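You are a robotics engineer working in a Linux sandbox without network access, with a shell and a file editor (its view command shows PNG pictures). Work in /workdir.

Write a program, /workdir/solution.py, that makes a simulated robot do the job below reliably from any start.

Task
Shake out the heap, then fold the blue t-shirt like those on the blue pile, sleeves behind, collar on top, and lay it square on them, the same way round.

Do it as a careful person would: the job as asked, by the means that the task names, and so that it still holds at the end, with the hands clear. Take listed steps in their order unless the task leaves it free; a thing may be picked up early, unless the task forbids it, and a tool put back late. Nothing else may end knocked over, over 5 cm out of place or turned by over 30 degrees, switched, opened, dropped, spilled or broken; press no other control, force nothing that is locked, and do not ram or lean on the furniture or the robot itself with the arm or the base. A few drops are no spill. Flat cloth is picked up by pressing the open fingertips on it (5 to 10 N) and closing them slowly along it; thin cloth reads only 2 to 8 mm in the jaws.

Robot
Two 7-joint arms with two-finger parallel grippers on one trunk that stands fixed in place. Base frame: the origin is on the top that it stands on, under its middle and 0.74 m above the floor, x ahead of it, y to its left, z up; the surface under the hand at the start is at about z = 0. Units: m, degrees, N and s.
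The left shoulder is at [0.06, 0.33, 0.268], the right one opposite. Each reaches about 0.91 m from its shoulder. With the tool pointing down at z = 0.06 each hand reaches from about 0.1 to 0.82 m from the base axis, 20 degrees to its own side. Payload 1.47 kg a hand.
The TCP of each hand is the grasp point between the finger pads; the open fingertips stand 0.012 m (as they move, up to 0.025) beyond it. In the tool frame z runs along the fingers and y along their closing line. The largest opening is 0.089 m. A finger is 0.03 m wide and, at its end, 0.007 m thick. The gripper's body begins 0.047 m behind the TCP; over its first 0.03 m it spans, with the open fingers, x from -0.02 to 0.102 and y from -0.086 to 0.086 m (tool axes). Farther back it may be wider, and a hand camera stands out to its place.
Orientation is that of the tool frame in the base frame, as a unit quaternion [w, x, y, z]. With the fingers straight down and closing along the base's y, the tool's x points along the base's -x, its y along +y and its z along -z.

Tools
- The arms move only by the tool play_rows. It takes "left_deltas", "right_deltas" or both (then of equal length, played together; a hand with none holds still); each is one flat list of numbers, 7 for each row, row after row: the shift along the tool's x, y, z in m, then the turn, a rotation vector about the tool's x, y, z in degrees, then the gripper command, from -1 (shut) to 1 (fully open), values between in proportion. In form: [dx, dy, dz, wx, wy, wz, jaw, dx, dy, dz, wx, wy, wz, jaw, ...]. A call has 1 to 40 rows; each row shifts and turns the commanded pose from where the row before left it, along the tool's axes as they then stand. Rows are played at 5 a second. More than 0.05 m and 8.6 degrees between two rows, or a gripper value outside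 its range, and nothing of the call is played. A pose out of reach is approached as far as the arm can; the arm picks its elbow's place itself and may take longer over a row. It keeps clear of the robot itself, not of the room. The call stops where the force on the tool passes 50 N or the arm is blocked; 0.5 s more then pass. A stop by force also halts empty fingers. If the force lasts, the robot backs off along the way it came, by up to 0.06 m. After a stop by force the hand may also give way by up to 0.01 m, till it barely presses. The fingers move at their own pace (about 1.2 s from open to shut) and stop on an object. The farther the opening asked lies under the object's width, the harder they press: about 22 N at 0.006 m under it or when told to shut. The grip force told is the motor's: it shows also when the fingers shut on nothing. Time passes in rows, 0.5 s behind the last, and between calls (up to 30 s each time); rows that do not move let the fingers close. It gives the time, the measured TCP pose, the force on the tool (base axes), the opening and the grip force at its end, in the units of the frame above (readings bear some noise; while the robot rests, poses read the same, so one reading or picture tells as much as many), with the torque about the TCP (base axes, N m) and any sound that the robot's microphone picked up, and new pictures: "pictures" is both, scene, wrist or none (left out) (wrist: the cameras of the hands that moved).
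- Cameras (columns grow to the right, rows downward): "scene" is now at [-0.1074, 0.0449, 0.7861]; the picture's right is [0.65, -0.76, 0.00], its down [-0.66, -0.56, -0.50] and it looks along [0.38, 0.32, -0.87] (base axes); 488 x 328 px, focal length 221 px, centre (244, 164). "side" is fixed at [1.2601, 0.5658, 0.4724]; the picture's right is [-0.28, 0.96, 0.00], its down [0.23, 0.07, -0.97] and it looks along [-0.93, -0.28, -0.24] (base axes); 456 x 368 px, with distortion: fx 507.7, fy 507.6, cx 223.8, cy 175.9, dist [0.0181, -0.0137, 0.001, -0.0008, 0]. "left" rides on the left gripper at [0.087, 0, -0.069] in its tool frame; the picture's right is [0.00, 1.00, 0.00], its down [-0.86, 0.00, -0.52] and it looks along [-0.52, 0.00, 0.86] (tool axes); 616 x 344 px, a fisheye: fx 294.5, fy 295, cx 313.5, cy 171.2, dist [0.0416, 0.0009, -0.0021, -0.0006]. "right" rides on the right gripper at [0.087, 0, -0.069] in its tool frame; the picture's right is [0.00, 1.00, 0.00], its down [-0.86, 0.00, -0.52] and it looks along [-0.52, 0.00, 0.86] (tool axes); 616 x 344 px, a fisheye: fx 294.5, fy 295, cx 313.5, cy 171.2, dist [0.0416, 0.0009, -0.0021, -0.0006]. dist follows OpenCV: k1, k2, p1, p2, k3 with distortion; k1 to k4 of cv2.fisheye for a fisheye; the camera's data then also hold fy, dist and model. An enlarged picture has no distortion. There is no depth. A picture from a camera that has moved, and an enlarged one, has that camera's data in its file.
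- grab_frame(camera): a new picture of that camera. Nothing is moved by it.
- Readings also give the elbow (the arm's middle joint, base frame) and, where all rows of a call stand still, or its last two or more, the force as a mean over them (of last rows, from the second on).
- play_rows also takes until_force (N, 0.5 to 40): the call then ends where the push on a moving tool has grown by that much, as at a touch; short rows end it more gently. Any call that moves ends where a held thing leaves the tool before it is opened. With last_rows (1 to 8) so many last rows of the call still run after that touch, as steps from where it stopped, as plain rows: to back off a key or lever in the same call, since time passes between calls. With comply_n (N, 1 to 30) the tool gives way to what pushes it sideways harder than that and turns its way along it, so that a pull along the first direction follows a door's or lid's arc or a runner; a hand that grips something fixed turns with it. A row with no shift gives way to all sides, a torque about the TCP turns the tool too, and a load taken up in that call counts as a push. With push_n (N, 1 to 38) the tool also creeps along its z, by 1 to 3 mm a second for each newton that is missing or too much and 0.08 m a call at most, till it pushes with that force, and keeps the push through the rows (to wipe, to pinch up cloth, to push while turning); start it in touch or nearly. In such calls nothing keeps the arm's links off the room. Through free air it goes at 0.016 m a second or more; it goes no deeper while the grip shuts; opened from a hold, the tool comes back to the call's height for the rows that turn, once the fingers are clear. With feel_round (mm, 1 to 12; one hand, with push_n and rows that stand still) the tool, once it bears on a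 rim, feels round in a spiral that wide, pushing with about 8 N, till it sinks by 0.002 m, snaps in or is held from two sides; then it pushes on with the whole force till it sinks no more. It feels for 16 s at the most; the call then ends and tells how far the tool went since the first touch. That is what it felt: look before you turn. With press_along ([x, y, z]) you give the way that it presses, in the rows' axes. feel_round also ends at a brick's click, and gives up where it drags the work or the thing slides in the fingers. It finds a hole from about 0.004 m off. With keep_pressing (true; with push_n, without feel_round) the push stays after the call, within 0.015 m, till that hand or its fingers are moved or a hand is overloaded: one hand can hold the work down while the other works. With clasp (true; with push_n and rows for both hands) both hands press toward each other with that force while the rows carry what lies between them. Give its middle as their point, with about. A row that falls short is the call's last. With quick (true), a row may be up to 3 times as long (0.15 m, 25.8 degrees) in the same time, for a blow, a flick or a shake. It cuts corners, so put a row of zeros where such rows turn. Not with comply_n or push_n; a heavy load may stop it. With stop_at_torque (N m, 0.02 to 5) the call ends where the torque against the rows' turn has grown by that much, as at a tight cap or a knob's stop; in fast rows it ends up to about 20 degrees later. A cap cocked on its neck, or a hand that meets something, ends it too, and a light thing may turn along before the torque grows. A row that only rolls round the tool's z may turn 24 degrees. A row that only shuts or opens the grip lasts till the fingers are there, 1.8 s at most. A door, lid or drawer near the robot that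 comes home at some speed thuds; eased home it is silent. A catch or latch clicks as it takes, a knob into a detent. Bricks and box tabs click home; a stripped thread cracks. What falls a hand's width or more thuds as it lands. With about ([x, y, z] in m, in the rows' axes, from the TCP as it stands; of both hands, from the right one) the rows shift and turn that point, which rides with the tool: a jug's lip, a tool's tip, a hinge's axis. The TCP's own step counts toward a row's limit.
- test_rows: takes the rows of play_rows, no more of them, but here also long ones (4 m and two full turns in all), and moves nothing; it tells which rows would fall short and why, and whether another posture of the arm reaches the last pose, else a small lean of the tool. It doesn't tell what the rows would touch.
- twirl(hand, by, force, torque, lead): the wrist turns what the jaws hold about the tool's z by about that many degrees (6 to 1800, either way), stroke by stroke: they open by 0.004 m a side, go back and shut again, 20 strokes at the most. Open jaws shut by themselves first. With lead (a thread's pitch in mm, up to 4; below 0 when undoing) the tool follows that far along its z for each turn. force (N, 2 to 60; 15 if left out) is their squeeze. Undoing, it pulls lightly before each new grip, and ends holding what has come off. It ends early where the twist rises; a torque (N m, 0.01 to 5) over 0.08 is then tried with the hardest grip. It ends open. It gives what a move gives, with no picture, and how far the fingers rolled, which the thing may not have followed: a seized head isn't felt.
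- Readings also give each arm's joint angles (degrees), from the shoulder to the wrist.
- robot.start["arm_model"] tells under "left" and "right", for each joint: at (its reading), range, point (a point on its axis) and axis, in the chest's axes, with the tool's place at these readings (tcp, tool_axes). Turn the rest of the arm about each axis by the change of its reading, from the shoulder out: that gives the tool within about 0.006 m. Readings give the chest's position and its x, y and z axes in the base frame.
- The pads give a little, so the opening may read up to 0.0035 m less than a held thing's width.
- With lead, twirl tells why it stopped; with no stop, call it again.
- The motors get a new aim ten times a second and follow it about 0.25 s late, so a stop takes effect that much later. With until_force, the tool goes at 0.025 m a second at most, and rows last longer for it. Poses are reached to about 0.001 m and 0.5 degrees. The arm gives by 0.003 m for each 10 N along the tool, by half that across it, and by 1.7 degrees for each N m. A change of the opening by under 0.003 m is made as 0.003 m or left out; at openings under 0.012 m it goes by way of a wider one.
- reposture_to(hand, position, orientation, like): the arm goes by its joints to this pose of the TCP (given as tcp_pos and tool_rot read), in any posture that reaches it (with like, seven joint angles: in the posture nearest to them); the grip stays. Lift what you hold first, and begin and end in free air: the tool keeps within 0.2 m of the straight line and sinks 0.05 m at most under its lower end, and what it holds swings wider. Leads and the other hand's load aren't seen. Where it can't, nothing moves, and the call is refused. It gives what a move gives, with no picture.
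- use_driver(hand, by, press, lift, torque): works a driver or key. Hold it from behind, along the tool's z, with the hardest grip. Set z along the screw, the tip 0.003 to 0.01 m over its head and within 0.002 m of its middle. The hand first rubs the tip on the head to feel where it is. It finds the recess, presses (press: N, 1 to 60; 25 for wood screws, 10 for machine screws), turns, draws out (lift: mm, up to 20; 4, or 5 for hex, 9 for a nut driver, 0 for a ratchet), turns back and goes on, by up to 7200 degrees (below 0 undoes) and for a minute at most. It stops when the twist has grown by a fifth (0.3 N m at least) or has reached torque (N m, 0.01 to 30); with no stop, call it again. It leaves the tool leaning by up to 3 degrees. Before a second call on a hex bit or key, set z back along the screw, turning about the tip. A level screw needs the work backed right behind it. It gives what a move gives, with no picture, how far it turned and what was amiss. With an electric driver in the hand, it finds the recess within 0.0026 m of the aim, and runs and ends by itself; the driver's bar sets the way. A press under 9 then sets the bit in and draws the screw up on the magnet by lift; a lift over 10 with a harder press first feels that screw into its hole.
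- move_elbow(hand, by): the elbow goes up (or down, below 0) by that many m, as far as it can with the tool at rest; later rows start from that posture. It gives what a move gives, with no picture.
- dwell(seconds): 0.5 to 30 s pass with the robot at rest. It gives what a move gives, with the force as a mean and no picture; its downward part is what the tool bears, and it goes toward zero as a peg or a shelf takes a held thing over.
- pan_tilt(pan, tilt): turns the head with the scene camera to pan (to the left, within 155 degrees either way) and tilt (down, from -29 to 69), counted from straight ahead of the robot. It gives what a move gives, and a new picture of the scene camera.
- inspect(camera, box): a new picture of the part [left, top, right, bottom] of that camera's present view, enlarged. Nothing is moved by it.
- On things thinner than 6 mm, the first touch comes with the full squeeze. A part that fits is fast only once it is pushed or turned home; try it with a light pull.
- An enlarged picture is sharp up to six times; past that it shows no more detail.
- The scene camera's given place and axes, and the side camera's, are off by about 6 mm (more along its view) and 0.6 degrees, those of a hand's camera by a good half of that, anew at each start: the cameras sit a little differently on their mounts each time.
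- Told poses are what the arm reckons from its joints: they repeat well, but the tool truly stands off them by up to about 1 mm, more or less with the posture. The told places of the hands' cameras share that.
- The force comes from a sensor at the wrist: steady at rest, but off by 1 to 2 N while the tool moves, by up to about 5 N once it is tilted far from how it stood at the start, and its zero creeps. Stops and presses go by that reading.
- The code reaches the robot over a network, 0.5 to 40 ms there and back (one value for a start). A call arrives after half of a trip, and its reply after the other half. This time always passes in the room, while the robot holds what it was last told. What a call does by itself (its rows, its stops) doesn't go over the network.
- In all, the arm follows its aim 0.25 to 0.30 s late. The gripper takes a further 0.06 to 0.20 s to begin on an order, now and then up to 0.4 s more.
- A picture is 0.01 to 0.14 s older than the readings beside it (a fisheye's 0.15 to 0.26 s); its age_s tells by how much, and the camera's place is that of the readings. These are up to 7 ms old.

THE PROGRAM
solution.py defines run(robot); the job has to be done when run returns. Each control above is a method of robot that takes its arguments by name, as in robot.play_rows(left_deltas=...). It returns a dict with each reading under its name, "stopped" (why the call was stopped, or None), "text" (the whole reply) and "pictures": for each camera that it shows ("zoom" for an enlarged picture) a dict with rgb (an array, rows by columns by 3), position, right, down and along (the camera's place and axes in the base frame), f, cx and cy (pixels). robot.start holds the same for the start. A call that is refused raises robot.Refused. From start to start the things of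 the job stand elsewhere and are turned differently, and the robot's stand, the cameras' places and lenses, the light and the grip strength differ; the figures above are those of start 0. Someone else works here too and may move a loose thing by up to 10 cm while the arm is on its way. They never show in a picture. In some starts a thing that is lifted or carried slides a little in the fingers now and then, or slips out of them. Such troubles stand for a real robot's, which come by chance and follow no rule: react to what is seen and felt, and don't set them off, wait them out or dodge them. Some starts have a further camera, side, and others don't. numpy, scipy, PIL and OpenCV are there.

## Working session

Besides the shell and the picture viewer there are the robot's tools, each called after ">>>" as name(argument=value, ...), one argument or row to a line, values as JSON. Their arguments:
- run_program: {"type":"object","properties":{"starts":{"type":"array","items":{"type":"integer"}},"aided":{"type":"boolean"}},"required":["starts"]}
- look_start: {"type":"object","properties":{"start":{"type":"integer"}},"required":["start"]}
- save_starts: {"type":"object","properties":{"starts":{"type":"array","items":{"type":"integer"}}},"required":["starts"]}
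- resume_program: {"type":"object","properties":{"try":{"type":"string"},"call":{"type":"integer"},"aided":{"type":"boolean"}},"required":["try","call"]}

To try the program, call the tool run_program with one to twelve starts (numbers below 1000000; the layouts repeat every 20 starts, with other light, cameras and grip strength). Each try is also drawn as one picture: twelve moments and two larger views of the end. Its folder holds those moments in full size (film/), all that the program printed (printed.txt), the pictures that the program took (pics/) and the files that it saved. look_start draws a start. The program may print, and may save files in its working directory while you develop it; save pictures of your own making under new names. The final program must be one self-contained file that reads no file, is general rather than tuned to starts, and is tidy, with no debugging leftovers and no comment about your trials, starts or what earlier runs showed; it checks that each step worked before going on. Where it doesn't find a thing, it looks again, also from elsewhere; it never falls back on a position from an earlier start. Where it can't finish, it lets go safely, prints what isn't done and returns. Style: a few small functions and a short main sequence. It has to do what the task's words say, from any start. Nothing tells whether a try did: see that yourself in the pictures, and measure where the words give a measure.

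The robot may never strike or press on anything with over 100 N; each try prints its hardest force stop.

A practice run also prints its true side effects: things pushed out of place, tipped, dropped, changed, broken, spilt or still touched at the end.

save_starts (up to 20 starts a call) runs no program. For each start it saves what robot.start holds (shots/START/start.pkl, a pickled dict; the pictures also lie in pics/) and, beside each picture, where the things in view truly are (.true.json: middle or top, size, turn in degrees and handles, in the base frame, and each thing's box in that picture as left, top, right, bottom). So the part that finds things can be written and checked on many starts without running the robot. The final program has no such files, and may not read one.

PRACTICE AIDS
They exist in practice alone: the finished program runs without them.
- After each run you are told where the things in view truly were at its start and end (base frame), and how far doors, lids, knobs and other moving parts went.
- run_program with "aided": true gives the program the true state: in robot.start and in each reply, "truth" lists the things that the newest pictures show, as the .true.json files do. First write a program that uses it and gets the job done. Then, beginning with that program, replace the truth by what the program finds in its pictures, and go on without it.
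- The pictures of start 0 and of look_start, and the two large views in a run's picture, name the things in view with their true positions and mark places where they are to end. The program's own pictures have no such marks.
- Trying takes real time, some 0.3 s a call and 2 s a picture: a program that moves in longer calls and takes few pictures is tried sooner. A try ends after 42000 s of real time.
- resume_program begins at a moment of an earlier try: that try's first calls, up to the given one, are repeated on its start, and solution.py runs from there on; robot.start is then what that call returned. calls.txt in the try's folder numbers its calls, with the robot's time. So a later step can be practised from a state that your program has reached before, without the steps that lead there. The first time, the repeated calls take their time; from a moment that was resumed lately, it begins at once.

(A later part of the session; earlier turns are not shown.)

```bash
cd /workdir; cat src/a_rig.py src/b_see.py
```

```text
"""Shake out the blue t-shirt, fold it like those on the blue pile and lay it on them.

The shirt is unfolded by taking its lowest tips again and again until it hangs by its hem.
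It is laid face down with the hem folded up, its sides are folded in, and the packet is
lifted by its fold and turned face up on to the pile.
"""
from collections import namedtuple
from functools import partial

import cv2
import numpy as np
from scipy import ndimage
from scipy.optimize import least_squares
from scipy.spatial.transform import Rotation

HANDS = ("left", "right")
SIDE = {"left": 1, "right": -1}
OTHER = {"left": "right", "right": "left"}
SHOULDER = {hand: np.array([0.06, 0.33 * SIDE[hand], 0.268]) for hand in HANDS}
FINGER = 0.0245  # from the TCP to the fingertips
OPENING = 0.089
PILE_HEIGHT = 0.035
STACK_HEIGHT = PILE_HEIGHT + 0.022  # with the shirt on it
PATIENCE = 1200  # seconds after which the job is not begun again


class Miss(Exception):
    """A step did not work."""


# ---------------------------------------------------------------- moving

# Where the fingertips go, how the tool stands, how wide the jaws are; None keeps a part as it is.
Pose = namedtuple("Pose", "tip rot width", defaults=(None, None, None))


def heading(degrees):
    return np.array([np.cos(np.radians(degrees)), np.sin(np.radians(degrees))])


def bearing(vector):
    return np.degrees(np.arctan2(vector[1], vector[0]))


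def tool(yaw, lean=(0, 0)):
    """Fingers down with the camera toward yaw, then leant to point by so many degrees along x and y."""
    upright = Rotation.from_euler("ZX", [yaw, 180], degrees=True)
    return Rotation.from_rotvec([lean[1], -lean[0], 0], degrees=True) * upright


def overreach(hand, tip, rot):
    """The vector by which this pose puts the wrist outside the arm's reach."""
    along = rot.apply([0, 0, 1])
    wrist = tip - 0.271 * along - SHOULDER[hand]
    span = np.hypot(wrist @ along, np.linalg.norm(np.cross(wrist, along)) - 0.076)
    return (span - np.clip(span, 0.165, 0.632)) * wrist / np.linalg.norm(wrist)


def reaching(hand, tip, rot, width=None):
    """The pose asked, leant to or from the shoulder as far as the arm needs to reach it."""
    tip, leans = np.array(tip, float), []
    hinge = np.append(heading(bearing(tip - SHOULDER[hand]) - 90), 0)
    for lean in sorted(range(-44, 81, 2), key=abs):
        leant = Rotation.from_rotvec(lean * hinge, degrees=True) * rot
        leans.append((np.linalg.norm(overreach(hand, tip, leant)), leant))
        if leans[-1][0] == 0:
            break
    return Pose(tip, min(leans, key=lambda each: each[0])[1], width)


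def pose(hand, tip, yaw, lean=(0, 0), width=None):
    return reaching(hand, tip, tool(yaw, lean), width)


def aloft(hand, x, y, z):
    """A pose for carrying cloth: turned inward, and the more level the higher it is."""
    yaw = -45 * SIDE[hand]
    way = np.interp(x, [0.26, 0.38], [-75, -45]) * SIDE[hand]
    return pose(hand, [x, y, z], yaw, np.interp(z, [0.3, 0.8], [0, 75]) * heading(way))


def abreast(x, span, z):
    return {hand: aloft(hand, x, SIDE[hand] * span / 2, z) for hand in HANDS}


class Rig:
    """The robot with its newest readings."""

    def __init__(self, robot):
        self.robot = robot
        self.now = dict(robot.start)
        self.asked = {hand: self.width(hand) if self.width(hand) > 0.025 else 0.0 for hand in HANDS}
        self.camera_error = np.zeros(6)
        self.table_box = self.table_edge = self.pile = None
        self.over_pile = False

    def call(self, name, **arguments):
        try:
            reply = getattr(self.robot, name)(**arguments)
        except self.robot.Refused as refusal:
            raise Miss(f"{name} was refused: {refusal}") from refusal
        self.now.update(reply)
        return reply

    def rot(self, hand):
        return Rotation.from_quat(np.roll(self.now[hand + "_tool_rot"], -1))

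    def tip(self, hand):
        return self.now[hand + "_tcp_pos"] + self.rot(hand).apply([0, 0, FINGER])

    def width(self, hand):
        return self.now[hand + "_grip_width"]

    def holds(self, hand):
        return self.asked[hand] == 0 and self.width(hand) > 0.001

    def span(self):
        return np.linalg.norm(self.tip("left") - self.tip("right"))

    def track(self, legs, step, turn):
        """The poses row by row. A leg maps hands to poses and may ask for more "rows"."""
        hands = [hand for hand in HANDS if any(hand in leg for leg in legs)]
        tracks = {hand: [Pose(self.tip(hand), self.rot(hand), self.asked[hand])] for hand in hands}
        for leg in legs:
            changes, rows = {}, leg.get("rows", 1)
            for hand in hands:
                start = tracks[hand][-1]
                goal = Pose(*(old if new is None else new for old, new in zip(start, leg.get(hand, start))))
                shift, spin = goal.tip - start.tip, (start.rot.inv() * goal.rot).as_rotvec(degrees=True)
                changes[hand] = (start, shift, spin, goal.width)
                rows = max(rows, int(np.ceil(max(np.linalg.norm(shift) / step, np.linalg.norm(spin) / turn))))
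            for hand, (start, shift, spin, width) in changes.items():
                for part in np.arange(1, rows + 1) / rows:
                    tip, rot = start.tip + part * shift, start.rot * Rotation.from_rotvec(part * spin, degrees=True)
                    tracks[hand].append(Pose(tip - overreach(hand, tip, rot), rot, width))
        return {hand: poses[1:] for hand, poses in tracks.items()}

    def deltas(self, hand, poses):
        tcp, rot, flat = np.array(self.now[hand + "_tcp_pos"]), self.rot(hand), []
        for goal in poses:
            goal_tcp = goal.tip - goal.rot.apply([0, 0, FINGER])
            flat += [*rot.inv().apply(goal_tcp - tcp), *(rot.inv() * goal.rot).as_rotvec(degrees=True),
                     min(2 * goal.width / OPENING - 1, 1)]
            tcp, rot = goal_tcp, goal.rot
        return [round(float(value), 6) for value in flat]

    def move(self, *legs, step=0.08, turn=18, **options):
        """Play the legs; any stop but a touch that was asked for is a miss."""
        if step > 0.045:
            options["quick"] = True
        tracks = self.track(legs, step, turn if step > 0.045 else 8)
        for first in range(0, len(next(iter(tracks.values()))), 40):
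            part = {hand: poses[first:first + 40] for hand, poses in tracks.items()}
            rows = {hand + "_deltas": self.deltas(hand, poses) for hand, poses in part.items()}
            reply = self.call("play_rows", **rows, **options)
            self.asked.update({hand: poses[-1].width for hand, poses in part.items()})
            if reply["stopped"]:
                if "until_force" in options and "as much as was asked" in reply["stopped"]:
                    return
                raise Miss(reply["stopped"])
            if max(np.linalg.norm(poses[-1].tip - self.tip(hand)) for hand, poses in part.items()) > 0.04:
                raise Miss("an arm falls short of its way")

    def picture(self, camera="scene", box=None):
        reply = self.call("inspect", camera=camera, box=box) if box else self.call("grab_frame", camera=camera)
        picture = next(iter(reply["pictures"].values()))
        return corrected(picture, self.camera_error) if camera == "scene" else picture


def shifted(rig, hands, shift):
    return {hand: reaching(hand, rig.tip(hand) + shift, rig.rot(hand)) for hand in hands}


def jaws(hands, width):
    return {hand: Pose(width=width) for hand in hands}


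def pause(rows):
    return {"rows": rows}


def bowed(rig, goals):
    """Two legs to the goals that bow round each hand's own shoulder."""
    halfway = {}
    for hand, goal in goals.items():
        ends = np.array([rig.tip(hand), goal.tip]) - SHOULDER[hand]
        middle = ends.mean(0)
        middle[:2] *= np.linalg.norm(ends[:, :2], axis=1).mean() / np.linalg.norm(middle[:2])
        spin = (rig.rot(hand).inv() * goal.rot).as_rotvec()
        halfway[hand] = reaching(hand, SHOULDER[hand] + middle, rig.rot(hand) * Rotation.from_rotvec(spin / 2), goal.width)
    return halfway, goals


def parked(hand):
    return pose(hand, [0.41, 0.46 * SIDE[hand], 0.31], -20 * SIDE[hand])


def park(rig, hands=HANDS):
    rig.move(*bowed(rig, {hand: parked(hand) for hand in hands}), step=0.1)
    rest_posture(rig, hands)


def is_parked(rig, hand):
    goal = parked(hand)
    return np.linalg.norm(rig.tip(hand) - goal.tip) < 0.02 and (rig.rot(hand).inv() * goal.rot).magnitude() < 0.2


def rest_posture(rig, hands=HANDS):
    """See to it that these hands are parked with their elbows up."""
    for hand in hands:
        goal = parked(hand)
        if not is_parked(rig, hand) or abs(rig.now[hand + "_joint angles"][2]) > 25:
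            rig.call("reposture_to", hand=hand, position=(goal.tip + [0, 0, FINGER]).tolist(),
                     orientation=np.roll(goal.rot.as_quat(), 1).tolist(), like=[-20, -19, 0, 120, 0, 80, -40])


def confirm(fact, otherwise):
    if not fact:
        raise Miss(otherwise)


def carry(rig, hands, *legs, **options):
    """Move, and make sure that these hands still hold the cloth."""
    rig.move(*legs, **options)
    confirm(all(rig.holds(hand) for hand in hands), "the shirt slipped out of the fingers")


def shake(rig, hands, strokes):
    down, up = shifted(rig, hands, [0, 0, -0.12]), shifted(rig, hands, [0, 0, 0])
    carry(rig, hands, *[down, pause(1), up, pause(1)] * strokes, pause(2), step=0.14)


def pinch(rig, grips):
    """Press the open fingertips on the cloth at these poses and close them along it; feel for cloth that lies high."""
    def above(height):
        dips = {hand: abs(grip.rot.as_matrix()[2, :2]) @ [0.013, 0.4 * grip.width] for hand, grip in grips.items()}
        return {hand: grip._replace(tip=grip.tip + [0, 0, height + dips[hand]]) for hand, grip in grips.items()}
    rig.move(*bowed(rig, above(0.10)), above(0.04) | pause(2), above(0.012), above(0) | pause(2), step=0.09)
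    try:
        if any(grip.tip[2] > 0 for grip in grips.values()):
            rig.move(pause(3), jaws(grips, 0) | pause(2), step=0.04, push_n=8)
        else:
            rig.move(jaws(grips, 0), step=0.04)
    except Miss as stop:
        confirm("left the tool" in str(stop), str(stop))
        rig.move(jaws(grips, 0), step=0.04)
    return all(rig.holds(hand) for hand in grips)


def let_go(rig, hands, width=0.06):
    """Open, draw the fingers out of the cloth and rise."""
    rig.move(jaws(hands, width), step=0.04)
    drawn = {hand: reaching(hand, rig.tip(hand) - rig.rot(hand).apply([0, 0, 0.04]), rig.rot(hand)) for hand in hands}
    risen = {hand: reaching(hand, goal.tip + [0, 0, 0.08], goal.rot) for hand, goal in drawn.items()}
    rig.move(drawn | pause(2), risen)


def clear(rig):
    """Open and park the hands, wherever they are; the one that reaches farther across goes first."""
    astray = [hand for hand in HANDS if not is_parked(rig, hand)]
    if astray:
        try:
            let_go(rig, astray)
        except Miss:
            confirm(min(rig.tip(hand)[2] for hand in astray) > 0.05, "the hands do not come off the table")
        rest_posture(rig, sorted(astray, key=lambda hand: SIDE[hand] * rig.tip(hand)[1]))


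def take(rig, find):
    """Pinch the cloth where find() says; after a miss, let go and look again."""
    for attempt in range(3):
        grips = find(attempt)
        if pinch(rig, grips):
            return grips
        let_go(rig, grips)
        park(rig, grips)
    raise Miss("the fingers close on nothing")
# ---------------------------------------------------------------- seeing

TABLE = np.stack(np.mgrid[0:0.68:0.002, -0.5:0.8:0.002], -1)  # x and y of a level grid
WALL = np.stack(np.mgrid[-0.5:0.5:0.004, 0:0.8:0.004], -1)  # y and z of an upright grid

# A stack's outline with its middle, turn and size; the middle of its print and the way that it reads; creases beyond that.
Stack = namedtuple("Stack", "points centre yaw length width logo way creases")
# The y and z, counted from the grip, of the points of the hanging shirt and of its print as far as that shows.
Hanging = namedtuple("Hanging", "points logo")


def corrected(picture, error):
    turn = Rotation.from_rotvec(error[3:])
    return dict(picture, position=picture["position"] + error[:3],
                **{axis: turn.apply(np.array(picture[axis])) for axis in ("right", "down", "along")})


def project(picture, points):
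    rays = np.asarray(points, float) - picture["position"]
    x, y, z = (rays @ picture[axis] for axis in ("right", "down", "along"))
    if picture.get("model") == "fisheye":
        radius = np.hypot(x, y) + 1e-9
        angle = np.arctan2(radius, z)
        scale = angle * np.polyval([*picture["dist"][::-1], 1], angle ** 2) / radius
    else:
        scale = 1 / np.maximum(z, 1e-6)
    return np.stack([picture["cx"] + picture["f"] * x * scale,
                     picture["cy"] + picture.get("fy", picture["f"]) * y * scale], -1)


def sample(picture, points):
    """The picture's colours at a grid of points."""
    pixels = project(picture, points).astype(np.float32) - 0.5
    return cv2.remap(np.ascontiguousarray(picture["rgb"]), pixels[..., 0], pixels[..., 1], cv2.INTER_LINEAR)


def box_round(picture, points):
    pixels = project(picture, points)
    return [int(value) for value in (*np.maximum(pixels.min(0), 0), *np.minimum(pixels.max(0), picture["rgb"].shape[1::-1]))]


def largest(mask, within=True):
    """The piece of the mask that has most of itself within the given part."""
    labels, count = ndimage.label(mask)
    return labels == 1 + np.argmax(np.bincount(labels[mask & within], minlength=count + 2)[1:])


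def is_blue(colours):
    red, _, blue = np.moveaxis(cv2.GaussianBlur(colours, (0, 0), 0.8).astype(float), -1, 0)
    return (blue - red) / (blue + red + 12) > 0.24


def is_lime(colours):
    red, green, blue = np.moveaxis(colours.astype(float), -1, 0)
    return (green > 0.95 * blue) & (green > 1.15 * red)


def is_lettering(colours):
    """Light strokes with sharp edges, unlike the sheen on a fold."""
    light = colours[..., 1] + 1.0
    return light > 1.7 * ndimage.minimum_filter(light, 5)


def is_crease(colours):
    """Thin dark lines that run across."""
    light = np.log(colours[..., 1:].sum(-1) + 1.0)
    return ndimage.gaussian_filter(light, (3.5, 3)) - ndimage.gaussian_filter(light, (1, 3)) > 0.035


def cloth(blue, within=True):
    """One piece of blue cloth, with its print filled in."""
    return ndimage.binary_fill_holes(largest(ndimage.binary_opening(blue), within))


def axes(yaw):
    return np.array([heading(yaw), heading(yaw + 90)]).T


def edge(points, through, toward):
    """Where the cloth ends on the line through a point, in the direction given."""
    ahead, across = ((points - through) @ axes(toward)).T
    on_line = abs(across) < 0.008
    confirm(on_line.any(), "the shirt does not lie as it should")
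    return through + ahead[on_line].max() * heading(toward)


def farthest(points, direction):
    return points[np.argmax(points @ direction)]


def slant(points):
    """The angle of the points' long axis."""
    spreads = np.cov(points.T)
    return bearing([spreads[0, 0] - spreads[1, 1], 2 * spreads[0, 1]]) / 2


def covered(rig, height=0.004, camera="scene"):
    """The points of the table, beside the pile, that blue cloth covers."""
    picture = rig.picture(camera, rig.table_box if camera == "scene" else None)
    blue = is_blue(sample(picture, np.insert(TABLE, 2, height, axis=-1)))
    return TABLE[cloth(blue & (TABLE[..., 1] < rig.pile.points[:, 1].min() - 0.02))]


def lying(rig, height=0.004):
    points = covered(rig, height)
    confirm(len(points) >= 200, "the shirt is not seen on the table")
    return points


def look_down(rig, hand, x, y):
    rig.move(*bowed(rig, {hand: pose(hand, [x, y, 0.40], 0, (22, 0), OPENING)}), pause(1))


def search(rig):
    """The points that the shirt covers, as the head sees them or else the right hand from above."""
    points = covered(rig)
    if len(points) < 200:
        look_down(rig, "right", 0.4, -0.1)
        points = covered(rig, camera="right")
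        park(rig, ["right"])
    confirm(len(points) >= 200, "the blue t-shirt is not seen on the table")
    return points


def hanging(rig, hands):
    """See the shirt that hangs from these hands."""
    picture, grip = rig.picture(), np.mean([rig.tip(hand) for hand in hands], axis=0)
    wall = np.insert(WALL, 0, grip[0], axis=-1)
    rays = wall - picture["position"]
    behind = wall - rays * (wall[..., 2:] - 0.03) / np.minimum(rays[..., 2:], -1e-6)
    on_pile = (behind[..., :2] > rig.pile.points.min(0) - 0.03).all(-1) & (behind[..., 0] < rig.table_edge)
    colours = sample(picture, wall)
    blue = is_blue(colours)
    shirt = cloth(blue & ~on_pile, np.linalg.norm(WALL - grip[1:] + [0, 0.2], axis=-1) < 0.15)
    confirm(shirt.sum() > 100, "no shirt is seen under the hands")
    whole = ndimage.binary_fill_holes(ndimage.binary_closing(shirt, iterations=4))
    lime = ndimage.binary_erosion(whole, iterations=2) & is_lime(colours)
    white = ndimage.binary_erosion(shirt, iterations=3) & ~blue & is_lettering(colours)
    logo = lime if lime.sum() > 30 else white & (white.sum() > 100)
    return Hanging(WALL[shirt] - grip[1:], WALL[logo] - grip[1:])


def stack_in(picture, height):
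    """The large blue rectangle on the left of the table, if the picture shows one with a print."""
    colours = sample(picture, np.insert(TABLE, 2, height, axis=-1))
    blue = is_blue(colours)
    filled = ndimage.binary_fill_holes(blue)
    core = largest(ndimage.distance_transform_edt(filled) > 40, TABLE[..., 1] > 0.35)
    whole = largest(filled & (ndimage.distance_transform_edt(~core) < 70), core)
    if core.sum() < 50:
        return None
    ink = whole & ~blue & (colours[..., 1] > 1.3 * np.median(colours[whole, 1]))
    lime = ink & (colours[..., 1] > 1.15 * colours[..., 2])
    if min(lime.sum(), (ink & ~lime).sum()) < 50:
        return None
    points = TABLE[whole]
    rows = points.mean(0) + np.linspace([-0.1, 0], [0.1, 0], 11)
    middles = np.array([(edge(points, row, 90) + edge(points, row, -90)) / 2 for row in rows])
    yaw = bearing([1, np.polyfit(*middles.T, 1)[0]])
    low, high = np.percentile(points @ axes(yaw), [0, 100], axis=0)
    logo = TABLE[ink].mean(0)
    way = bearing(logo - TABLE[lime].mean(0))
    way += slant(TABLE[ink] @ axes(way + 90))
    creases = TABLE[is_crease(colours) & ndimage.binary_erosion(whole & ~ink, iterations=8) & (TABLE[..., 0] > logo[0] + 0.04)]
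    return Stack(points, axes(yaw) @ (low + high) / 2, yaw, *(high - low), logo, way, creases)


def view_stack(rig, height):
    """Look down on the blue pile with the left hand, from other places if it isn't seen."""
    for x, y in (0.37, 0.52), (0.44, 0.42), (0.34, 0.62):
        look_down(rig, "left", x, y)
        stack = stack_in(rig.picture("left"), height)
        if stack:
            return stack
    raise Miss("the blue pile with a print on top is not seen")


def seen_tip(rig, picture, hand):
    """Where the picture shows the end of the shut fingers, which lie across the view."""
    tip, along = rig.tip(hand), rig.rot(hand).apply([0, 0, 1])
    across = np.cross(along, tip - picture["position"])
    ahead, aside = np.mgrid[-0.04:0.045:0.0005, -0.05:0.05:0.0005]
    grid = tip + ahead[..., None] * along + aside[..., None] * across / np.linalg.norm(across)
    colours = sample(picture, grid)
    grey = colours.mean(-1)
    finger = largest(ndimage.binary_opening((grey < 0.65 * np.percentile(grey, 75)) & ~is_blue(colours), iterations=3))
    confirm(finger.any(), "the fingers are not seen")
    return grid[finger & (ahead > np.percentile(ahead[finger], 99.7) - 0.008)].mean(0) + 0.004 * along


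def calibrate(rig, view):
    """Find how the head camera truly sits by showing it both hands' fingertips."""
    goals = {}
    for hand in HANDS:
        tip = np.array([0.44, 0.14 * SIDE[hand], 0.22])
        yaw = bearing(tip - view["position"]) - 90 * SIDE[hand]
        goals[hand] = Pose(tip, tool(yaw, 90 * heading(yaw)), 0.0)
    rig.move(goals, pause(1))
    rig.camera_error = np.zeros(6)
    picture = rig.picture(box=box_round(view, [[x, y, 0.22] for x in (0.38, 0.5) for y in (-0.2, 0.2)]))
    tips = [rig.tip(hand) for hand in HANDS]
    seen = project(picture, [seen_tip(rig, picture, hand) for hand in HANDS])

    def misfit(error):
        angles = (project(corrected(picture, error), tips) - seen) / picture["f"]
        return np.append(angles / 0.001, error / np.repeat([0.006, 0.01], 3))
    rig.camera_error = least_squares(misfit, np.zeros(6), x_scale=0.01).x


def far_edge(picture):
    """The x at which the table's warm colour gives way to the floor's."""
    xs, ys = np.mgrid[0.45:0.67:0.001, -0.3:0.3:0.01]
    colours = sample(picture, np.stack([xs, ys, 0 * xs], -1)).astype(float)
    warmth = ndimage.gaussian_filter1d(np.median(colours[..., 0] - colours[..., 2], axis=1), 3, order=1)
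    return xs[np.argmin(warmth), 0]


def get_ready(rig):
    rest_posture(rig)
    view = rig.call("pan_tilt", pan=0, tilt=44)["pictures"]["scene"]
    rig.table_box = box_round(view, [[x, y, 0] for x in (0.12, 0.68) for y in (-0.44, 0.44)])
    calibrate(rig, view)
    rig.move({hand: parked(hand)._replace(width=OPENING) for hand in HANDS}, step=0.1)
    rig.table_edge = far_edge(rig.picture(box=rig.table_box))
    rig.pile = view_stack(rig, PILE_HEIGHT)
    park(rig, ["left"])
```

```bash
cd /workdir; cat src/c_unfold.py
```

```text
# ---------------------------------------------------------------- shaking out

FULL_LENGTH = 0.62  # a shirt that hangs shorter from one hand is still bunched


def tip_grip(hand, points, toward, yaw=None):
    """A grip just inside the tip of the cloth that points that way, turned near to yaw or else as is easy for the arm."""
    confirm(len(points) > 200, "no tip of the shirt lies on the table")
    tip = farthest(points, heading(toward))
    inward = bearing(points[np.linalg.norm(points - tip, axis=1) < 0.05].mean(0) - tip)
    straight = bearing(tip - SHOULDER[hand][:2])
    if yaw is None:
        yaw = straight - 10 * SIDE[hand]
    yaw = np.clip(yaw + (inward - yaw + 90) % 180 - 90, straight - 152, straight + 152)
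    return pose(hand, [*(tip + 0.018 * heading(inward)), 0], yaw, width=0.055)


def take_tips(rig, towards, camera_outside=False):
    """Each hand that is named takes the tip that points its way."""
    def find(attempt):
        points = lying(rig)
        grips = {hand: tip_grip(hand, points, toward, toward if camera_outside else None) for hand, toward in towards.items()}
        left, right = (grips[hand].tip if hand in grips else rig.tip(hand) for hand in HANDS)
        confirm(np.linalg.norm(left - right) > 0.2, "the hands would come too near each other")
        return grips
    take(rig, find)


def take_any(rig):
    """Get the shirt into one hand, from the table or from the pile if it was brought there, and tell which hand."""
    def find(attempt):
        if rig.over_pile and (attempt < 2 or len(covered(rig)) < 200):
            spot = rig.pile.centre + (0.12 - 0.1 * attempt) * heading(rig.pile.yaw)
            return {"left": pose("left", [*spot, PILE_HEIGHT + 0.02], 0, width=0.06)}
        points, toward = search(rig), (205, 250, 160)[attempt]
        points = points[(points[:, 0] > 0.225) & (points[:, 1] > -0.33)]
        hand = "left" if len(points) and farthest(points, heading(toward))[1] > 0.24 else "right"
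        return {hand: tip_grip(hand, points, toward)}

    holding = [hand for hand in HANDS if rig.holds(hand) and rig.tip(hand)[2] > 0.15]
    if not holding:
        clear(rig)
        holding = list(take(rig, find))
    return holding[0]


def lift_off(rig):
    """A leg that raises each hand that is down at the table."""
    return shifted(rig, [hand for hand in HANDS if rig.tip(hand)[2] < 0.15], [0, 0, 0.1])


def depth_of(seen):
    return -seen.points[:, 1].min()


def dangle(rig, hand):
    """Shake the shirt in this hand alone and tell how long it then hangs."""
    other = OTHER[hand]
    if rig.asked[other] == 0:
        rig.move(jaws([other], 0.06), step=0.04)
    carry(rig, [hand], lift_off(rig), {hand: aloft(hand, 0.375, 0, max(0.42, rig.tip(hand)[2])), other: parked(other)},
          {hand: aloft(hand, 0.39, -0.1 * SIDE[hand], 0.835)})
    rig.over_pile = False
    rest_posture(rig, [other])
    shake(rig, [hand], 2)
    return min(depth_of(hanging(rig, [hand])), 0.75)


def pass_to_lowest(rig, hand, length):
    """Drag the lowest tip sideways along the table and take it with the other hand; a short bundle is let go first."""
    path = (0.35, -0.22, length + 0.02), (0.38, 0.02, length - 0.06), (0.40, 0.31, length - 0.19), (0.40, 0.28, length - 0.32)
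    if length < FULL_LENGTH:
        path = *path[:2], (0.40, 0.22, length - 0.19), (0.40, 0.22, 0)
    carry(rig, [hand], *[{hand: aloft(hand, x, y * SIDE[hand], max(z, 0.07))} for x, y, z in path], step=0.065)
    if length < FULL_LENGTH:
        let_go(rig, [hand])
        park(rig, [hand])
    take_tips(rig, {OTHER[hand]: -90 * SIDE[hand]})


def spread(rig):
    """Draw the shirt taut between the hands, shake it and see how it hangs."""
    span = rig.span()
    carry(rig, HANDS, lift_off(rig), abreast(0.42, span - 0.02, 0.76))
    carry(rig, HANDS, abreast(0.42, min(span + 0.37, 0.86), 0.76), step=0.005, until_force=3)
    carry(rig, HANDS, abreast(0.42, 0.93 * rig.span(), 0.76))
    shake(rig, HANDS, 1)
    return hanging(rig, HANDS)


def level(hand, x, y, z, yaw=-45):
    """A pose for trailing cloth, leant so that the wrist keeps neither too near the shoulder nor too far from it."""
    lean = np.interp(x, [0.24, 0.46, 0.67], [-25, 0, 25]) + np.interp(z, [0.4, 0.75], [0, 60])
    return pose(hand, [x, y, z], yaw * SIDE[hand], (lean, 0))


def trail(rig, span, depth, heights, rest, excess):
    """Draw the shirt up over the table's far edge, so that it trails flat, till excess() no longer finds it too far out.

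    The hands pull at these heights, and higher each time; to let the shirt be seen, they sink to the x and z of rest.
    """
    def at(x, zs, span=span):
        return {hand: level(hand, x, SIDE[hand] * span / 2, z) for hand, z in zip(HANDS, np.broadcast_to(zs, 2))}
    beyond = rig.table_edge + 0.07
    pull = [at(0.24 + (beyond - 0.24) * part, heights + 0.08 * part) for part in 1 - np.sin(np.linspace(0, np.pi / 2, 13))]
    carry(rig, HANDS, at(beyond, depth + 0.04 + heights - np.mean(heights)) | pause(6), *pull, step=0.06)
    for _ in range(7):
        carry(rig, HANDS, at(0.24, heights), pause(1), at(*rest, min(span, 0.46)), step=0.06)
        points = lying(rig)
        if excess(points) < 0:
            return points
        heights = heights + 0.014 + 0.65 * excess(points)
    raise Miss("the shirt still hangs over the table's edge")


def hand_at_top(seen):
    """The hand nearer to the collar: the print lies its way, and so does the bulk of the cloth over the lowest tip."""
    lowest = farthest(seen.points, [0, -1])
    bulk = seen.points[abs(seen.points[:, 1] - lowest[1] - 0.18) < 0.04, 0]
    way = np.median(seen.logo[:, 0]) if len(seen.logo) else np.sum(2 * bulk - lowest[0])
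    return "left" if way > 0 else "right"


def swap_to_lowest(rig, seen):
    """Trail the lowest tip outward along the table and change one grip to it.

    Each such change turns the shirt's other face to the robot. If the print shows, the hand at the hem changes, so
    that the shirt hangs by its top with its back to the robot. If not, the hand at the top changes first.
    """
    span, (y, z) = rig.span(), farthest(seen.points, [0, -1])
    hand = OTHER[hand_at_top(seen)] if len(seen.logo) else hand_at_top(seen)
    path = [abreast(x, span, max(height - z, 0.08)) for x, height in ((0.25, 0.02), (0.40, -0.06), (0.53, -0.2))]
    carry(rig, HANDS, *path, abreast(0.49, min(span, 0.52), 0.06), step=0.06)
    let_go(rig, [hand])
    other = OTHER[hand]
    carry(rig, [other], {hand: parked(hand), other: aloft(other, 0.54, 0.32 * SIDE[other], 0.13)})
    rest_posture(rig, [hand])
    take_tips(rig, {hand: 180 - 15 * np.sign(y)})


def lower_corners(seen):
    return [farthest(seen.points, [0.6 * SIDE[hand], -1]) for hand in HANDS]


def swap_to_corners(rig, seen):
    """Change both grips to the lower corners: to those of the hem, or to the sleeves if the shirt hangs head down."""
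    left, right = lower_corners(seen)
    tilt = np.clip(0.55 * (right[1] - left[1]), -0.1, 0.1)
    depth = max(depth_of(seen) - abs(tilt), 0.35)
    trail(rig, rig.span(), depth, depth - 0.17 + np.array([tilt, -tilt]), rest=(0.24, 0.05),
          excess=lambda points: points[:, 0].max() + 0.015 - rig.table_edge)
    let_go(rig, HANDS)
    park(rig)
    take_tips(rig, {hand: (70 if head_down(seen) else 35) * SIDE[hand] for hand in HANDS}, camera_outside=True)


def turn_round(rig, seen):
    """Turn the shirt's other face to the robot: lay it down after a quarter turn, change hands and turn on."""
    def turned(angle, y, z, yaws):
        return {hand: pose(hand, [*([0.385, y] + 0.175 * heading(angle + 90 * SIDE[hand])), z], yaw)
                for hand, yaw in zip(HANDS, yaws)}
    depth = min(depth_of(seen), 0.66)
    carry(rig, HANDS, abreast(0.4, 0.35, 0.72), turned(45, 0.08, 0.7, (0, 90)), turned(90, 0.17, depth, (45, 135)), pause(3),
          turned(90, 0.08, 0.16, (45, 135)), turned(90, -0.11, 0.02, (45, 135)) | pause(5), step=0.06)
    let_go(rig, HANDS)
    park(rig)
    take_tips(rig, {"left": -55, "right": -125}, camera_outside=True)
    carry(rig, HANDS, lift_off(rig), turned(-90, 0, 0.4, (-45, -80)), turned(-45, 0, 0.6, (-45, -15)), abreast(0.4, 0.35, 0.72))


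def hem_below(seen):
    """Whether the shirt ends below in a straight edge with square corners, as wide as a hem."""
    left, right = lower_corners(seen)
    width = np.linalg.norm(left - right)
    along, up = ((seen.points - right) @ axes(bearing(left - right))).T
    inside = (abs(up - 0.1) < 0.1) & (abs(along - width / 2) < width / 2)
    cells = 0.2 * width / 0.004 ** 2
    return 0.345 < width < 0.47 and (up < 0.2).sum() + cells - 2 * inside.sum() < 0.27 * cells


def head_down(seen):
    return len(seen.logo) >= 100 and np.median(seen.logo[:, 1]) < -0.36


def hangs_open(seen, span):
    """Whether the shirt hangs by the corners of its hem, with its print facing the robot, level and in the middle."""
    if not head_down(seen):
        return False
    y, z = np.median(seen.logo, axis=0)
    return span > 0.39 and abs(y) < 0.06 and z < -0.448 and abs(slant(seen.logo)) < 13


def next_swap(seen, span, turns):
    """The change of grips that brings the shirt nearer to hanging open, after it was just turned round so many times."""
    shows_print, depth = len(seen.logo) > 0, depth_of(seen)
    upright = hem_below(seen) and (depth < 0.62 or span > 0.44)
    if head_down(seen) or upright and not shows_print:
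        return swap_to_corners
    wrong_way_round = upright and depth > 0.45 if shows_print else depth > 0.57 and span < 0.47
    if wrong_way_round:
        return turn_round if turns < (1 if shows_print else 2) else swap_to_corners
    return swap_to_lowest


def shake_out(rig):
    """Shake the shirt and pass it from tip to tip until it hangs open."""
    hand, turns = take_any(rig), 0
    for _ in range(4):
        pass_to_lowest(rig, hand, dangle(rig, hand))
        if rig.holds(hand):
            break
        hand = OTHER[hand]
    else:
        raise Miss("the heap does not shake out")
    for _ in range(9):
        seen = spread(rig)
        if hangs_open(seen, rig.span()):
            return seen
        confirm(rig.span() > 0.33, "the shirt is twisted")
        swap = next_swap(seen, rig.span(), turns)
        turns = turns + 1 if swap is turn_round else 0
        swap(rig, seen)
    raise Miss("the shirt does not hang open by its hem")
```

```bash
cd /workdir; cat src/d_fold.py
```

```text
# ---------------------------------------------------------------- folding

EXTRA_LENGTH = 0.023  # the packet is folded longer than the pile, as it shortens when it is turned and laid


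def collar(points):
    """The point between the collar's two tips, at the far end of the shirt."""
    ys = points[points[:, 0] > points[:, 0].max() - 0.2, 1].mean() + np.arange(-0.12, 0.121, 0.002)
    outline = np.array([points[abs(points[:, 1] - y) < 0.003, 0].max(initial=0) for y in ys])
    tips, notch = (outline[:-72] + outline[72:]) / 2, outline[36:-36]
    best = np.argmax(ndimage.gaussian_filter1d(2 * tips - notch, 1.5))
    return np.array([tips[best], ys[best + 36]])


def shoulders(points):
    """A point of the left shoulder's outline and its like on the right."""
    middle = collar(points)
    return np.array([edge(points, middle + [0, 0.15 * SIDE[hand]], 0) for hand in HANDS])


def ends_of(points):
    """The middle of the fold and the middle of the collar."""
    inside = edge(points, points.mean(0), 180) + [0.04, 0]
    fold = edge(points, (edge(points, inside, 90) + edge(points, inside, -90)) / 2, 180)
    return fold, collar(points)


def halve(rig, seen):
    """Lay the shirt face down from its hem, collar far, and carry the hem back over it to make the pile's length."""
    def hem(ahead, z, rows):
        spots = {hand: fold + axes(yaw) @ [ahead, 0.515 * span * SIDE[hand]] for hand in HANDS}
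        return {hand: level(hand, *spot, z, yaw=45) for hand, spot in spots.items()} | pause(rows)
    span, depth = rig.span(), depth_of(seen)
    points = trail(rig, 0.95 * span, depth, 0.403, rest=(0.22, 0.3),
                   excess=lambda points: shoulders(points)[:, 0].max() + 0.026 - rig.table_edge)
    yaw = bearing(np.subtract(*shoulders(points))) - 90
    confirm(abs(yaw) < 12, "the shirt lies askew")
    fold = collar(points) - (rig.pile.length + EXTRA_LENGTH) * heading(yaw)
    carry(rig, HANDS, hem(0.01, 0.235, 2), hem(0.135, 0.17, 4), hem(0.245, 0.04, 5))
    more = 2 * (fold - edge(lying(rig), fold, yaw + 180)) @ heading(yaw)
    confirm(more > -0.015, "the shirt is bunched at its fold")
    carry(rig, HANDS, *[hem(0.245 + min(more, 0.055), z, 2) for z in (0.032, 0.012)])
    let_go(rig, HANDS, 0.045)
    park(rig)


def fold_side(rig, hand, fold, top, crease):
    """Fold this hand's side on to the back, so far from the middle; the other hand takes the sleeve, this one the corner."""
    side, yaw, other = SIDE[hand], bearing(top - fold), OTHER[hand]
    ahead, out = heading(yaw), heading(yaw + 90 * side)

    def find(each, distance, twist, lean, attempt):
        points = lying(rig)
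        row = edge(points, fold + 0.19 * out, yaw + 180) + distance * ahead
        spot = edge(points, row, bearing(out)) - 0.012 * (1 + attempt) * out
        return {each: pose(each, [*spot, 0], yaw + twist * side, (lean, 0), 0.04 + 0.01 * attempt)}

    def over(each, angle):
        spot, part = grips[each].tip[:2], (1 - np.cos(angle)) / 2
        lean, creep, spare = (8, 0.012, 0.001) if each == hand else (16 * part - 30, 0, -0.011)
        arm = (spot - top) @ out - crease - spare
        spot = spot + part * (creep * ahead - 2 * arm * out)
        return {each: pose(each, [*spot, 0.024 * part + 0.6 * arm * np.sin(angle)], yaw, (lean, 25 * side * part))}
    grips = take(rig, partial(find, other, 0.205, 30, 0))
    carry(rig, [other], over(other, 0.25) | {hand: pose(hand, [0.28, 0.4 * side, 0.14], yaw)} | pause(4))
    grips |= take(rig, partial(find, hand, 0.03, 0, 8))
    carry(rig, HANDS, *[over(hand, angle) | over(other, angle) for angle in np.linspace(0, np.pi, 10)[1:]], step=0.04)
    let_go(rig, HANDS, 0.04)
    park(rig)


def fold_sides(rig):
    """Fold in the right side, then the left one so far that the two make the pile's width."""
    fold, top = ends_of(lying(rig))
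    confirm(abs(top[0] - fold[0] - rig.pile.length - EXTRA_LENGTH) < 0.023, "the doubled shirt is not as long as the pile")
    middle, half = (fold + top) / 2, rig.pile.width / 2
    fold_side(rig, "right", fold, top, half - 0.005)
    excess = middle[1] - edge(lying(rig, 0.008), middle, -90)[1] - (half - 0.014)
    confirm(abs(excess) < 0.025, "the first side is not folded in as far as the pile's")
    fold_side(rig, "left", fold, top, half + 0.003 - excess / 2)


# ---------------------------------------------------------------- stacking

def breadth(points, through):
    return edge(points, through, 90)[1] - edge(points, through, -90)[1]


def firm_up(rig, grips):
    """Lift a little; a hand that then holds too few layers pinches again."""
    for _ in range(2):
        carry(rig, HANDS, shifted(rig, HANDS, [0, 0, 0.03]), pause(3))
        thin = [hand for hand in HANDS if rig.width(hand) < 0.0055]
        if not thin:
            return
        rig.move(shifted(rig, HANDS, [0, 0, -0.022]) | pause(2))
        let_go(rig, thin, 0.04)
        pinch(rig, {hand: grips[hand] for hand in thin})


def take_packet(rig):
    """Take the folded shirt by its fold, through the flaps, and tell where its ends lay.

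    The right hand pinches aslant, to make up for how it has to lean when it reaches over to the pile.
    """
    def find(attempt):
        points = lying(rig, 0.01)
        ends[:] = fold, top = ends_of(points)
        for part in 0.15, 0.5, 0.75:
            confirm(abs(breadth(points, fold + part * (top - fold)) + 0.026 - rig.pile.width) < 0.029,
                    "the folded shirt is not as wide as the pile")
        sides = {hand: edge(points, fold + [0.04, 0], 90 * SIDE[hand]) for hand in HANDS}
        return {hand: pose(hand, [*(edge(points, side - [0, 0.032 * SIDE[hand]], 180) + [0.019, 0]), 0.008],
                           yaws[hand], 8 * heading(yaws[hand] - 90), 0.052) for hand, side in sides.items()}
    ends, yaws = [], {"left": 82, "right": 120}
    firm_up(rig, take(rig, find))
    return ends


def hangs_folded(seen, length):
    """Whether the fold runs taut between the hands, and nothing has come undone under it."""
    top, bottom = (edge(seen.points, [0, 0], toward)[1] for toward in (90, -90))
    return top > -0.025 and -0.12 < -bottom - length < 0.05


def lay_on_pile(rig):
    """Turn the folded shirt face up on to the pile: the collar lands first, the fold is carried on over it."""
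    pile = rig.pile = view_stack(rig, PILE_HEIGHT)
    park(rig, ["left"])
    fold, top = take_packet(rig)
    length, offsets = top[0] - fold[0], {hand: rig.tip(hand)[1] - fold[1] for hand in HANDS}
    skew = bearing(top - fold) + 90 - bearing(rig.tip("left") - rig.tip("right"))
    frame = axes(pile.yaw + 0.7 * np.clip(skew, -5, 5) - 1.6)

    def at(short, z, rows, centre=pile.centre):
        """The fold so far short of its place; the hands lean as they must to reach and to keep clear of each other."""
        leans = {"left": (np.interp(short, [0, 0.14], [-35, 0]), np.interp(short, [0.14, 0.33], [0, 8])),
                 "right": (np.interp(short, [0.06, 0.33], [0, -18]), np.interp(z, [0.13, 0.4], [40, 30]))}
        trims = {"left": (0.003, 0.004), "right": (-0.009, -0.008)}
        place = centre + (length / 2 - 0.047) * heading(pile.yaw)
        spots = {hand: place + frame @ np.add([-short, offsets[hand]], trims[hand]) for hand in HANDS}
        return {hand: pose(hand, [*spots[hand], z], pile.yaw + 90, leans[hand]) for hand in HANDS} | pause(rows)
    carry(rig, HANDS, shifted(rig, HANDS, [0.02, 0, 0.05]), at(0.12, length + 0.05, 9, centre=[pile.centre[0], 0]), pause(2))
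    confirm(hangs_folded(hanging(rig, HANDS), length), "the folded shirt sags between the hands")
    rig.over_pile = True
    carry(rig, HANDS, at(0.14, length + 0.09, 16), at(0.34, length + 0.075, 7), pause(2))
    carry(rig, HANDS, at(0.35, length + 0.025, 2), at(0.195, 0.28, 5), at(0.06, 0.13, 5), at(0, PILE_HEIGHT + 0.04, 4))
    let_go(rig, HANDS, 0.035)
    rig.move({"right": pose("right", [0.5, 0.05, 0.3], 60, (0, 20)), "left": pose("left", [0.45, 0.55, 0.25], 45)})
    park(rig)


def on_pile(rig, ahead, aside, height, rows=1):
    spot = rig.pile.centre + axes(rig.pile.yaw) @ [ahead, aside]
    return {"left": pose("left", [*spot, PILE_HEIGHT + height], rig.pile.yaw, width=0.05)} | pause(rows)


def stroke(rig, spots, height, by=0.0):
    """Set the left fingertips down on each spot of the laid shirt, slide them so far toward its fold and lift them."""
    legs = []
    for ahead, aside in spots:
        legs += [on_pile(rig, ahead, aside, 0.075), pause(1), on_pile(rig, ahead, aside, height, 2), pause(1)]
        legs += [on_pile(rig, ahead + by, aside, height, 4), pause(1)] if by else []
        legs += [on_pile(rig, ahead + by, aside, 0.075), pause(1)]
    rig.move(*legs)


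def overhangs(stack, pile):
    """How far the stack reaches beyond the pile, all along its fold and all along each of its sides."""
    points = (stack.points - pile.centre) @ axes(pile.yaw)
    fold = [edge(points, [0, y], 0)[0] - pile.length / 2 for y in np.linspace(0.11, -0.11, 23)]
    left, right = ([edge(points, [x, 0], 90 * side)[1] * side - pile.width / 2 for x in np.linspace(-0.1, 0.15, 26)]
                   for side in (1, -1))
    return fold, left, right


def offset(stack, pile, ahead, aside):
    """How far a point of the top shirt, counted from its print, lies from the same point of the shirt below."""
    spots = [each.logo + axes(each.way + 180) @ [ahead, aside] for each in (stack, pile)]
    return np.subtract(*spots) @ axes(pile.yaw)


def wants_stroke(stack, pile, side):
    """Whether this side of the fold is creased or short of the pile's edge, and has room to be drawn out."""
    beyond = np.mean(overhangs(stack, pile)[0][::side][:8])
    if np.sum((stack.creases - pile.centre) @ heading(pile.yaw + 90 * side) > 0) > 12:
        return beyond < 0.012
    return beyond < -0.004 and offset(stack, pile, 0, 0.1 * side)[0] < 0.004


def smooth(rig):
    """Stroke the creases out over the fold, little by little, and pat the shirt down where the flaps lie under it."""
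    end = rig.pile.length / 2
    stroke(rig, [(end - 0.042, aside) for aside in (0.04, -0.04)], 0.014, by=0.025)
    for inside in 0.028, 0.015, 0.045, 0.02:
        stack = view_stack(rig, STACK_HEIGHT)
        sides = [side for side in (1, -1) if wants_stroke(stack, rig.pile, side)]
        if not sides:
            break
        stroke(rig, [(end - inside, 0.085 * side) for side in sides], 0.017, by=0.015)
    spots = [(ahead, 0.095) for ahead in np.linspace(end - 0.008, 0.06 - end, 8)]
    spots += [(ahead, 0.055) for ahead in np.linspace(0.1 - end, end - 0.015, 6)] + [(end - 0.005, 0.076)]
    stroke(rig, [(ahead, aside * side) for side in (-1, 1) for ahead, aside in spots], 0.012)


def untidiness(stack, pile):
    """The worst of the laid shirt's faults, as a share of what a neat fold allows."""
    sides = overhangs(stack, pile)
    fold, left, right = (np.percentile(side, 90) for side in sides)
    sticking_out = max(max(side) - np.median(side) for side in sides)
    ahead, aside = np.abs([offset(stack, pile, x, 0) - [0.004, 0] for x in (0, -0.1)]).max(0)
    turn = abs((stack.way - pile.way + 180) % 360 - 180)
    return max(fold / 0.025, max(left, right) / 0.023, (left + right) / 0.025, sticking_out / 0.015,
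               len(stack.creases) / 200, ahead / 0.022, aside / 0.025, turn / 7.5)


def fold_and_stack(rig):
    """Do the whole job; while there is time to do it again, a fold that is only just neat enough is not kept."""
    if rig.pile is None:
        get_ready(rig)
    halve(rig, shake_out(rig))
    fold_sides(rig)
    lay_on_pile(rig)
    smooth(rig)
    stack = view_stack(rig, STACK_HEIGHT)
    park(rig, ["left"])
    allowed = np.interp(rig.now["time"] / PATIENCE, [0.35, 0.75], [0.82, 1])
    confirm(untidiness(stack, rig.pile) < allowed, "the shirt does not lie like those on the pile")


def give_up(rig):
    """Set down on the table whatever is held, and take the hands away."""
    holding = [hand for hand in HANDS if rig.holds(hand)]
    if holding:
        rig.move(*[{hand: aloft(hand, 0.38, 0.1 * SIDE[hand], z) for hand in holding} for z in (0.6, 0.1)])
    clear(rig)


def run(robot):
    rig = Rig(robot)
    for _ in range(12):
        try:
            return fold_and_stack(rig)
        except Miss as miss:
            print(f"Not done yet: {miss}.")
        if rig.now["time"] > PATIENCE:
            break
    try:
        give_up(rig)
    except Miss as miss:
        print(f"The hands are not clear: {miss}.")
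    print("The blue t-shirt does not lie neatly folded on the blue pile.")
```

```bash
cd /workdir; cat dev/u8.py; ls runs | tail -5; ls runs/032* | head -30
```

```text
"""pictures right after swap_to_lowest's lay-down"""
from u3 import *
ims=[]; rows=[]
for run in sys.argv[1:]:
    r=R(run); fs=sorted(f for f in glob.glob(run+'/pics/*.png') if '/000_' not in f)
    for i,f in enumerate(fs[:-1]):
        if not(f.endswith('scene.png') and fs[i+1].endswith('zoom.png')) or i<4: continue
        r.g=abreast(0.42,0.4,0.76); r.pic=load(f)
        try: seen=hanging(r,HANDS)
        except Miss: continue
        P=seen.points
        if np.ptp(P[:,0])<0.3: continue
        gap=int(os.path.basename(fs[i+1])[:3])-int(os.path.basename(f)[:3])
        if gap<5 or hangs_open(seen,0.41) or next_swap(seen,0.6,0) is not swap_to_lowest: continue
        r.pic=load(fs[i+1]); Q=covered(r); rows.append((depth_of(seen),Q[:,0].min(),(Q[:,0]>0.59).sum(),len(Q)))
        im=r.pic['rgb'][30:250,60:430,::-1].copy(); cv2.putText(im,run[-3:]+'/'+os.path.basename(fs[i+1])[:3]+' d%.2f tip%.2f'%rows[-1][:2],(3,210),0,0.7,(0,0,255),2); ims.append((rows[-1][0],im))
ims.sort(key=lambda a:a[0]); mont([a[1] for a in ims],'v/m.png',7,275); rows=np.array(rows)
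for lo,hi in(0,0.48),(0.48,1):
    m=(rows[:,0]>lo)&(rows[:,0]<hi); print(m.sum(),np.percentile(rows[m,1],[0,10,50,90]))
032_start511
032_start512
032_start513
032_start514
032_start515
runs/032_start506:
calls.txt
film
film.png
pics
printed.txt
solution.py

runs/032_start507:
calls.txt
film
film.png
pics
printed.txt
solution.py

runs/032_start508:
calls.txt
film
film.png
pics
printed.txt
solution.py

runs/032_start509:
calls.txt
film
film.png
pics
printed.txt
```

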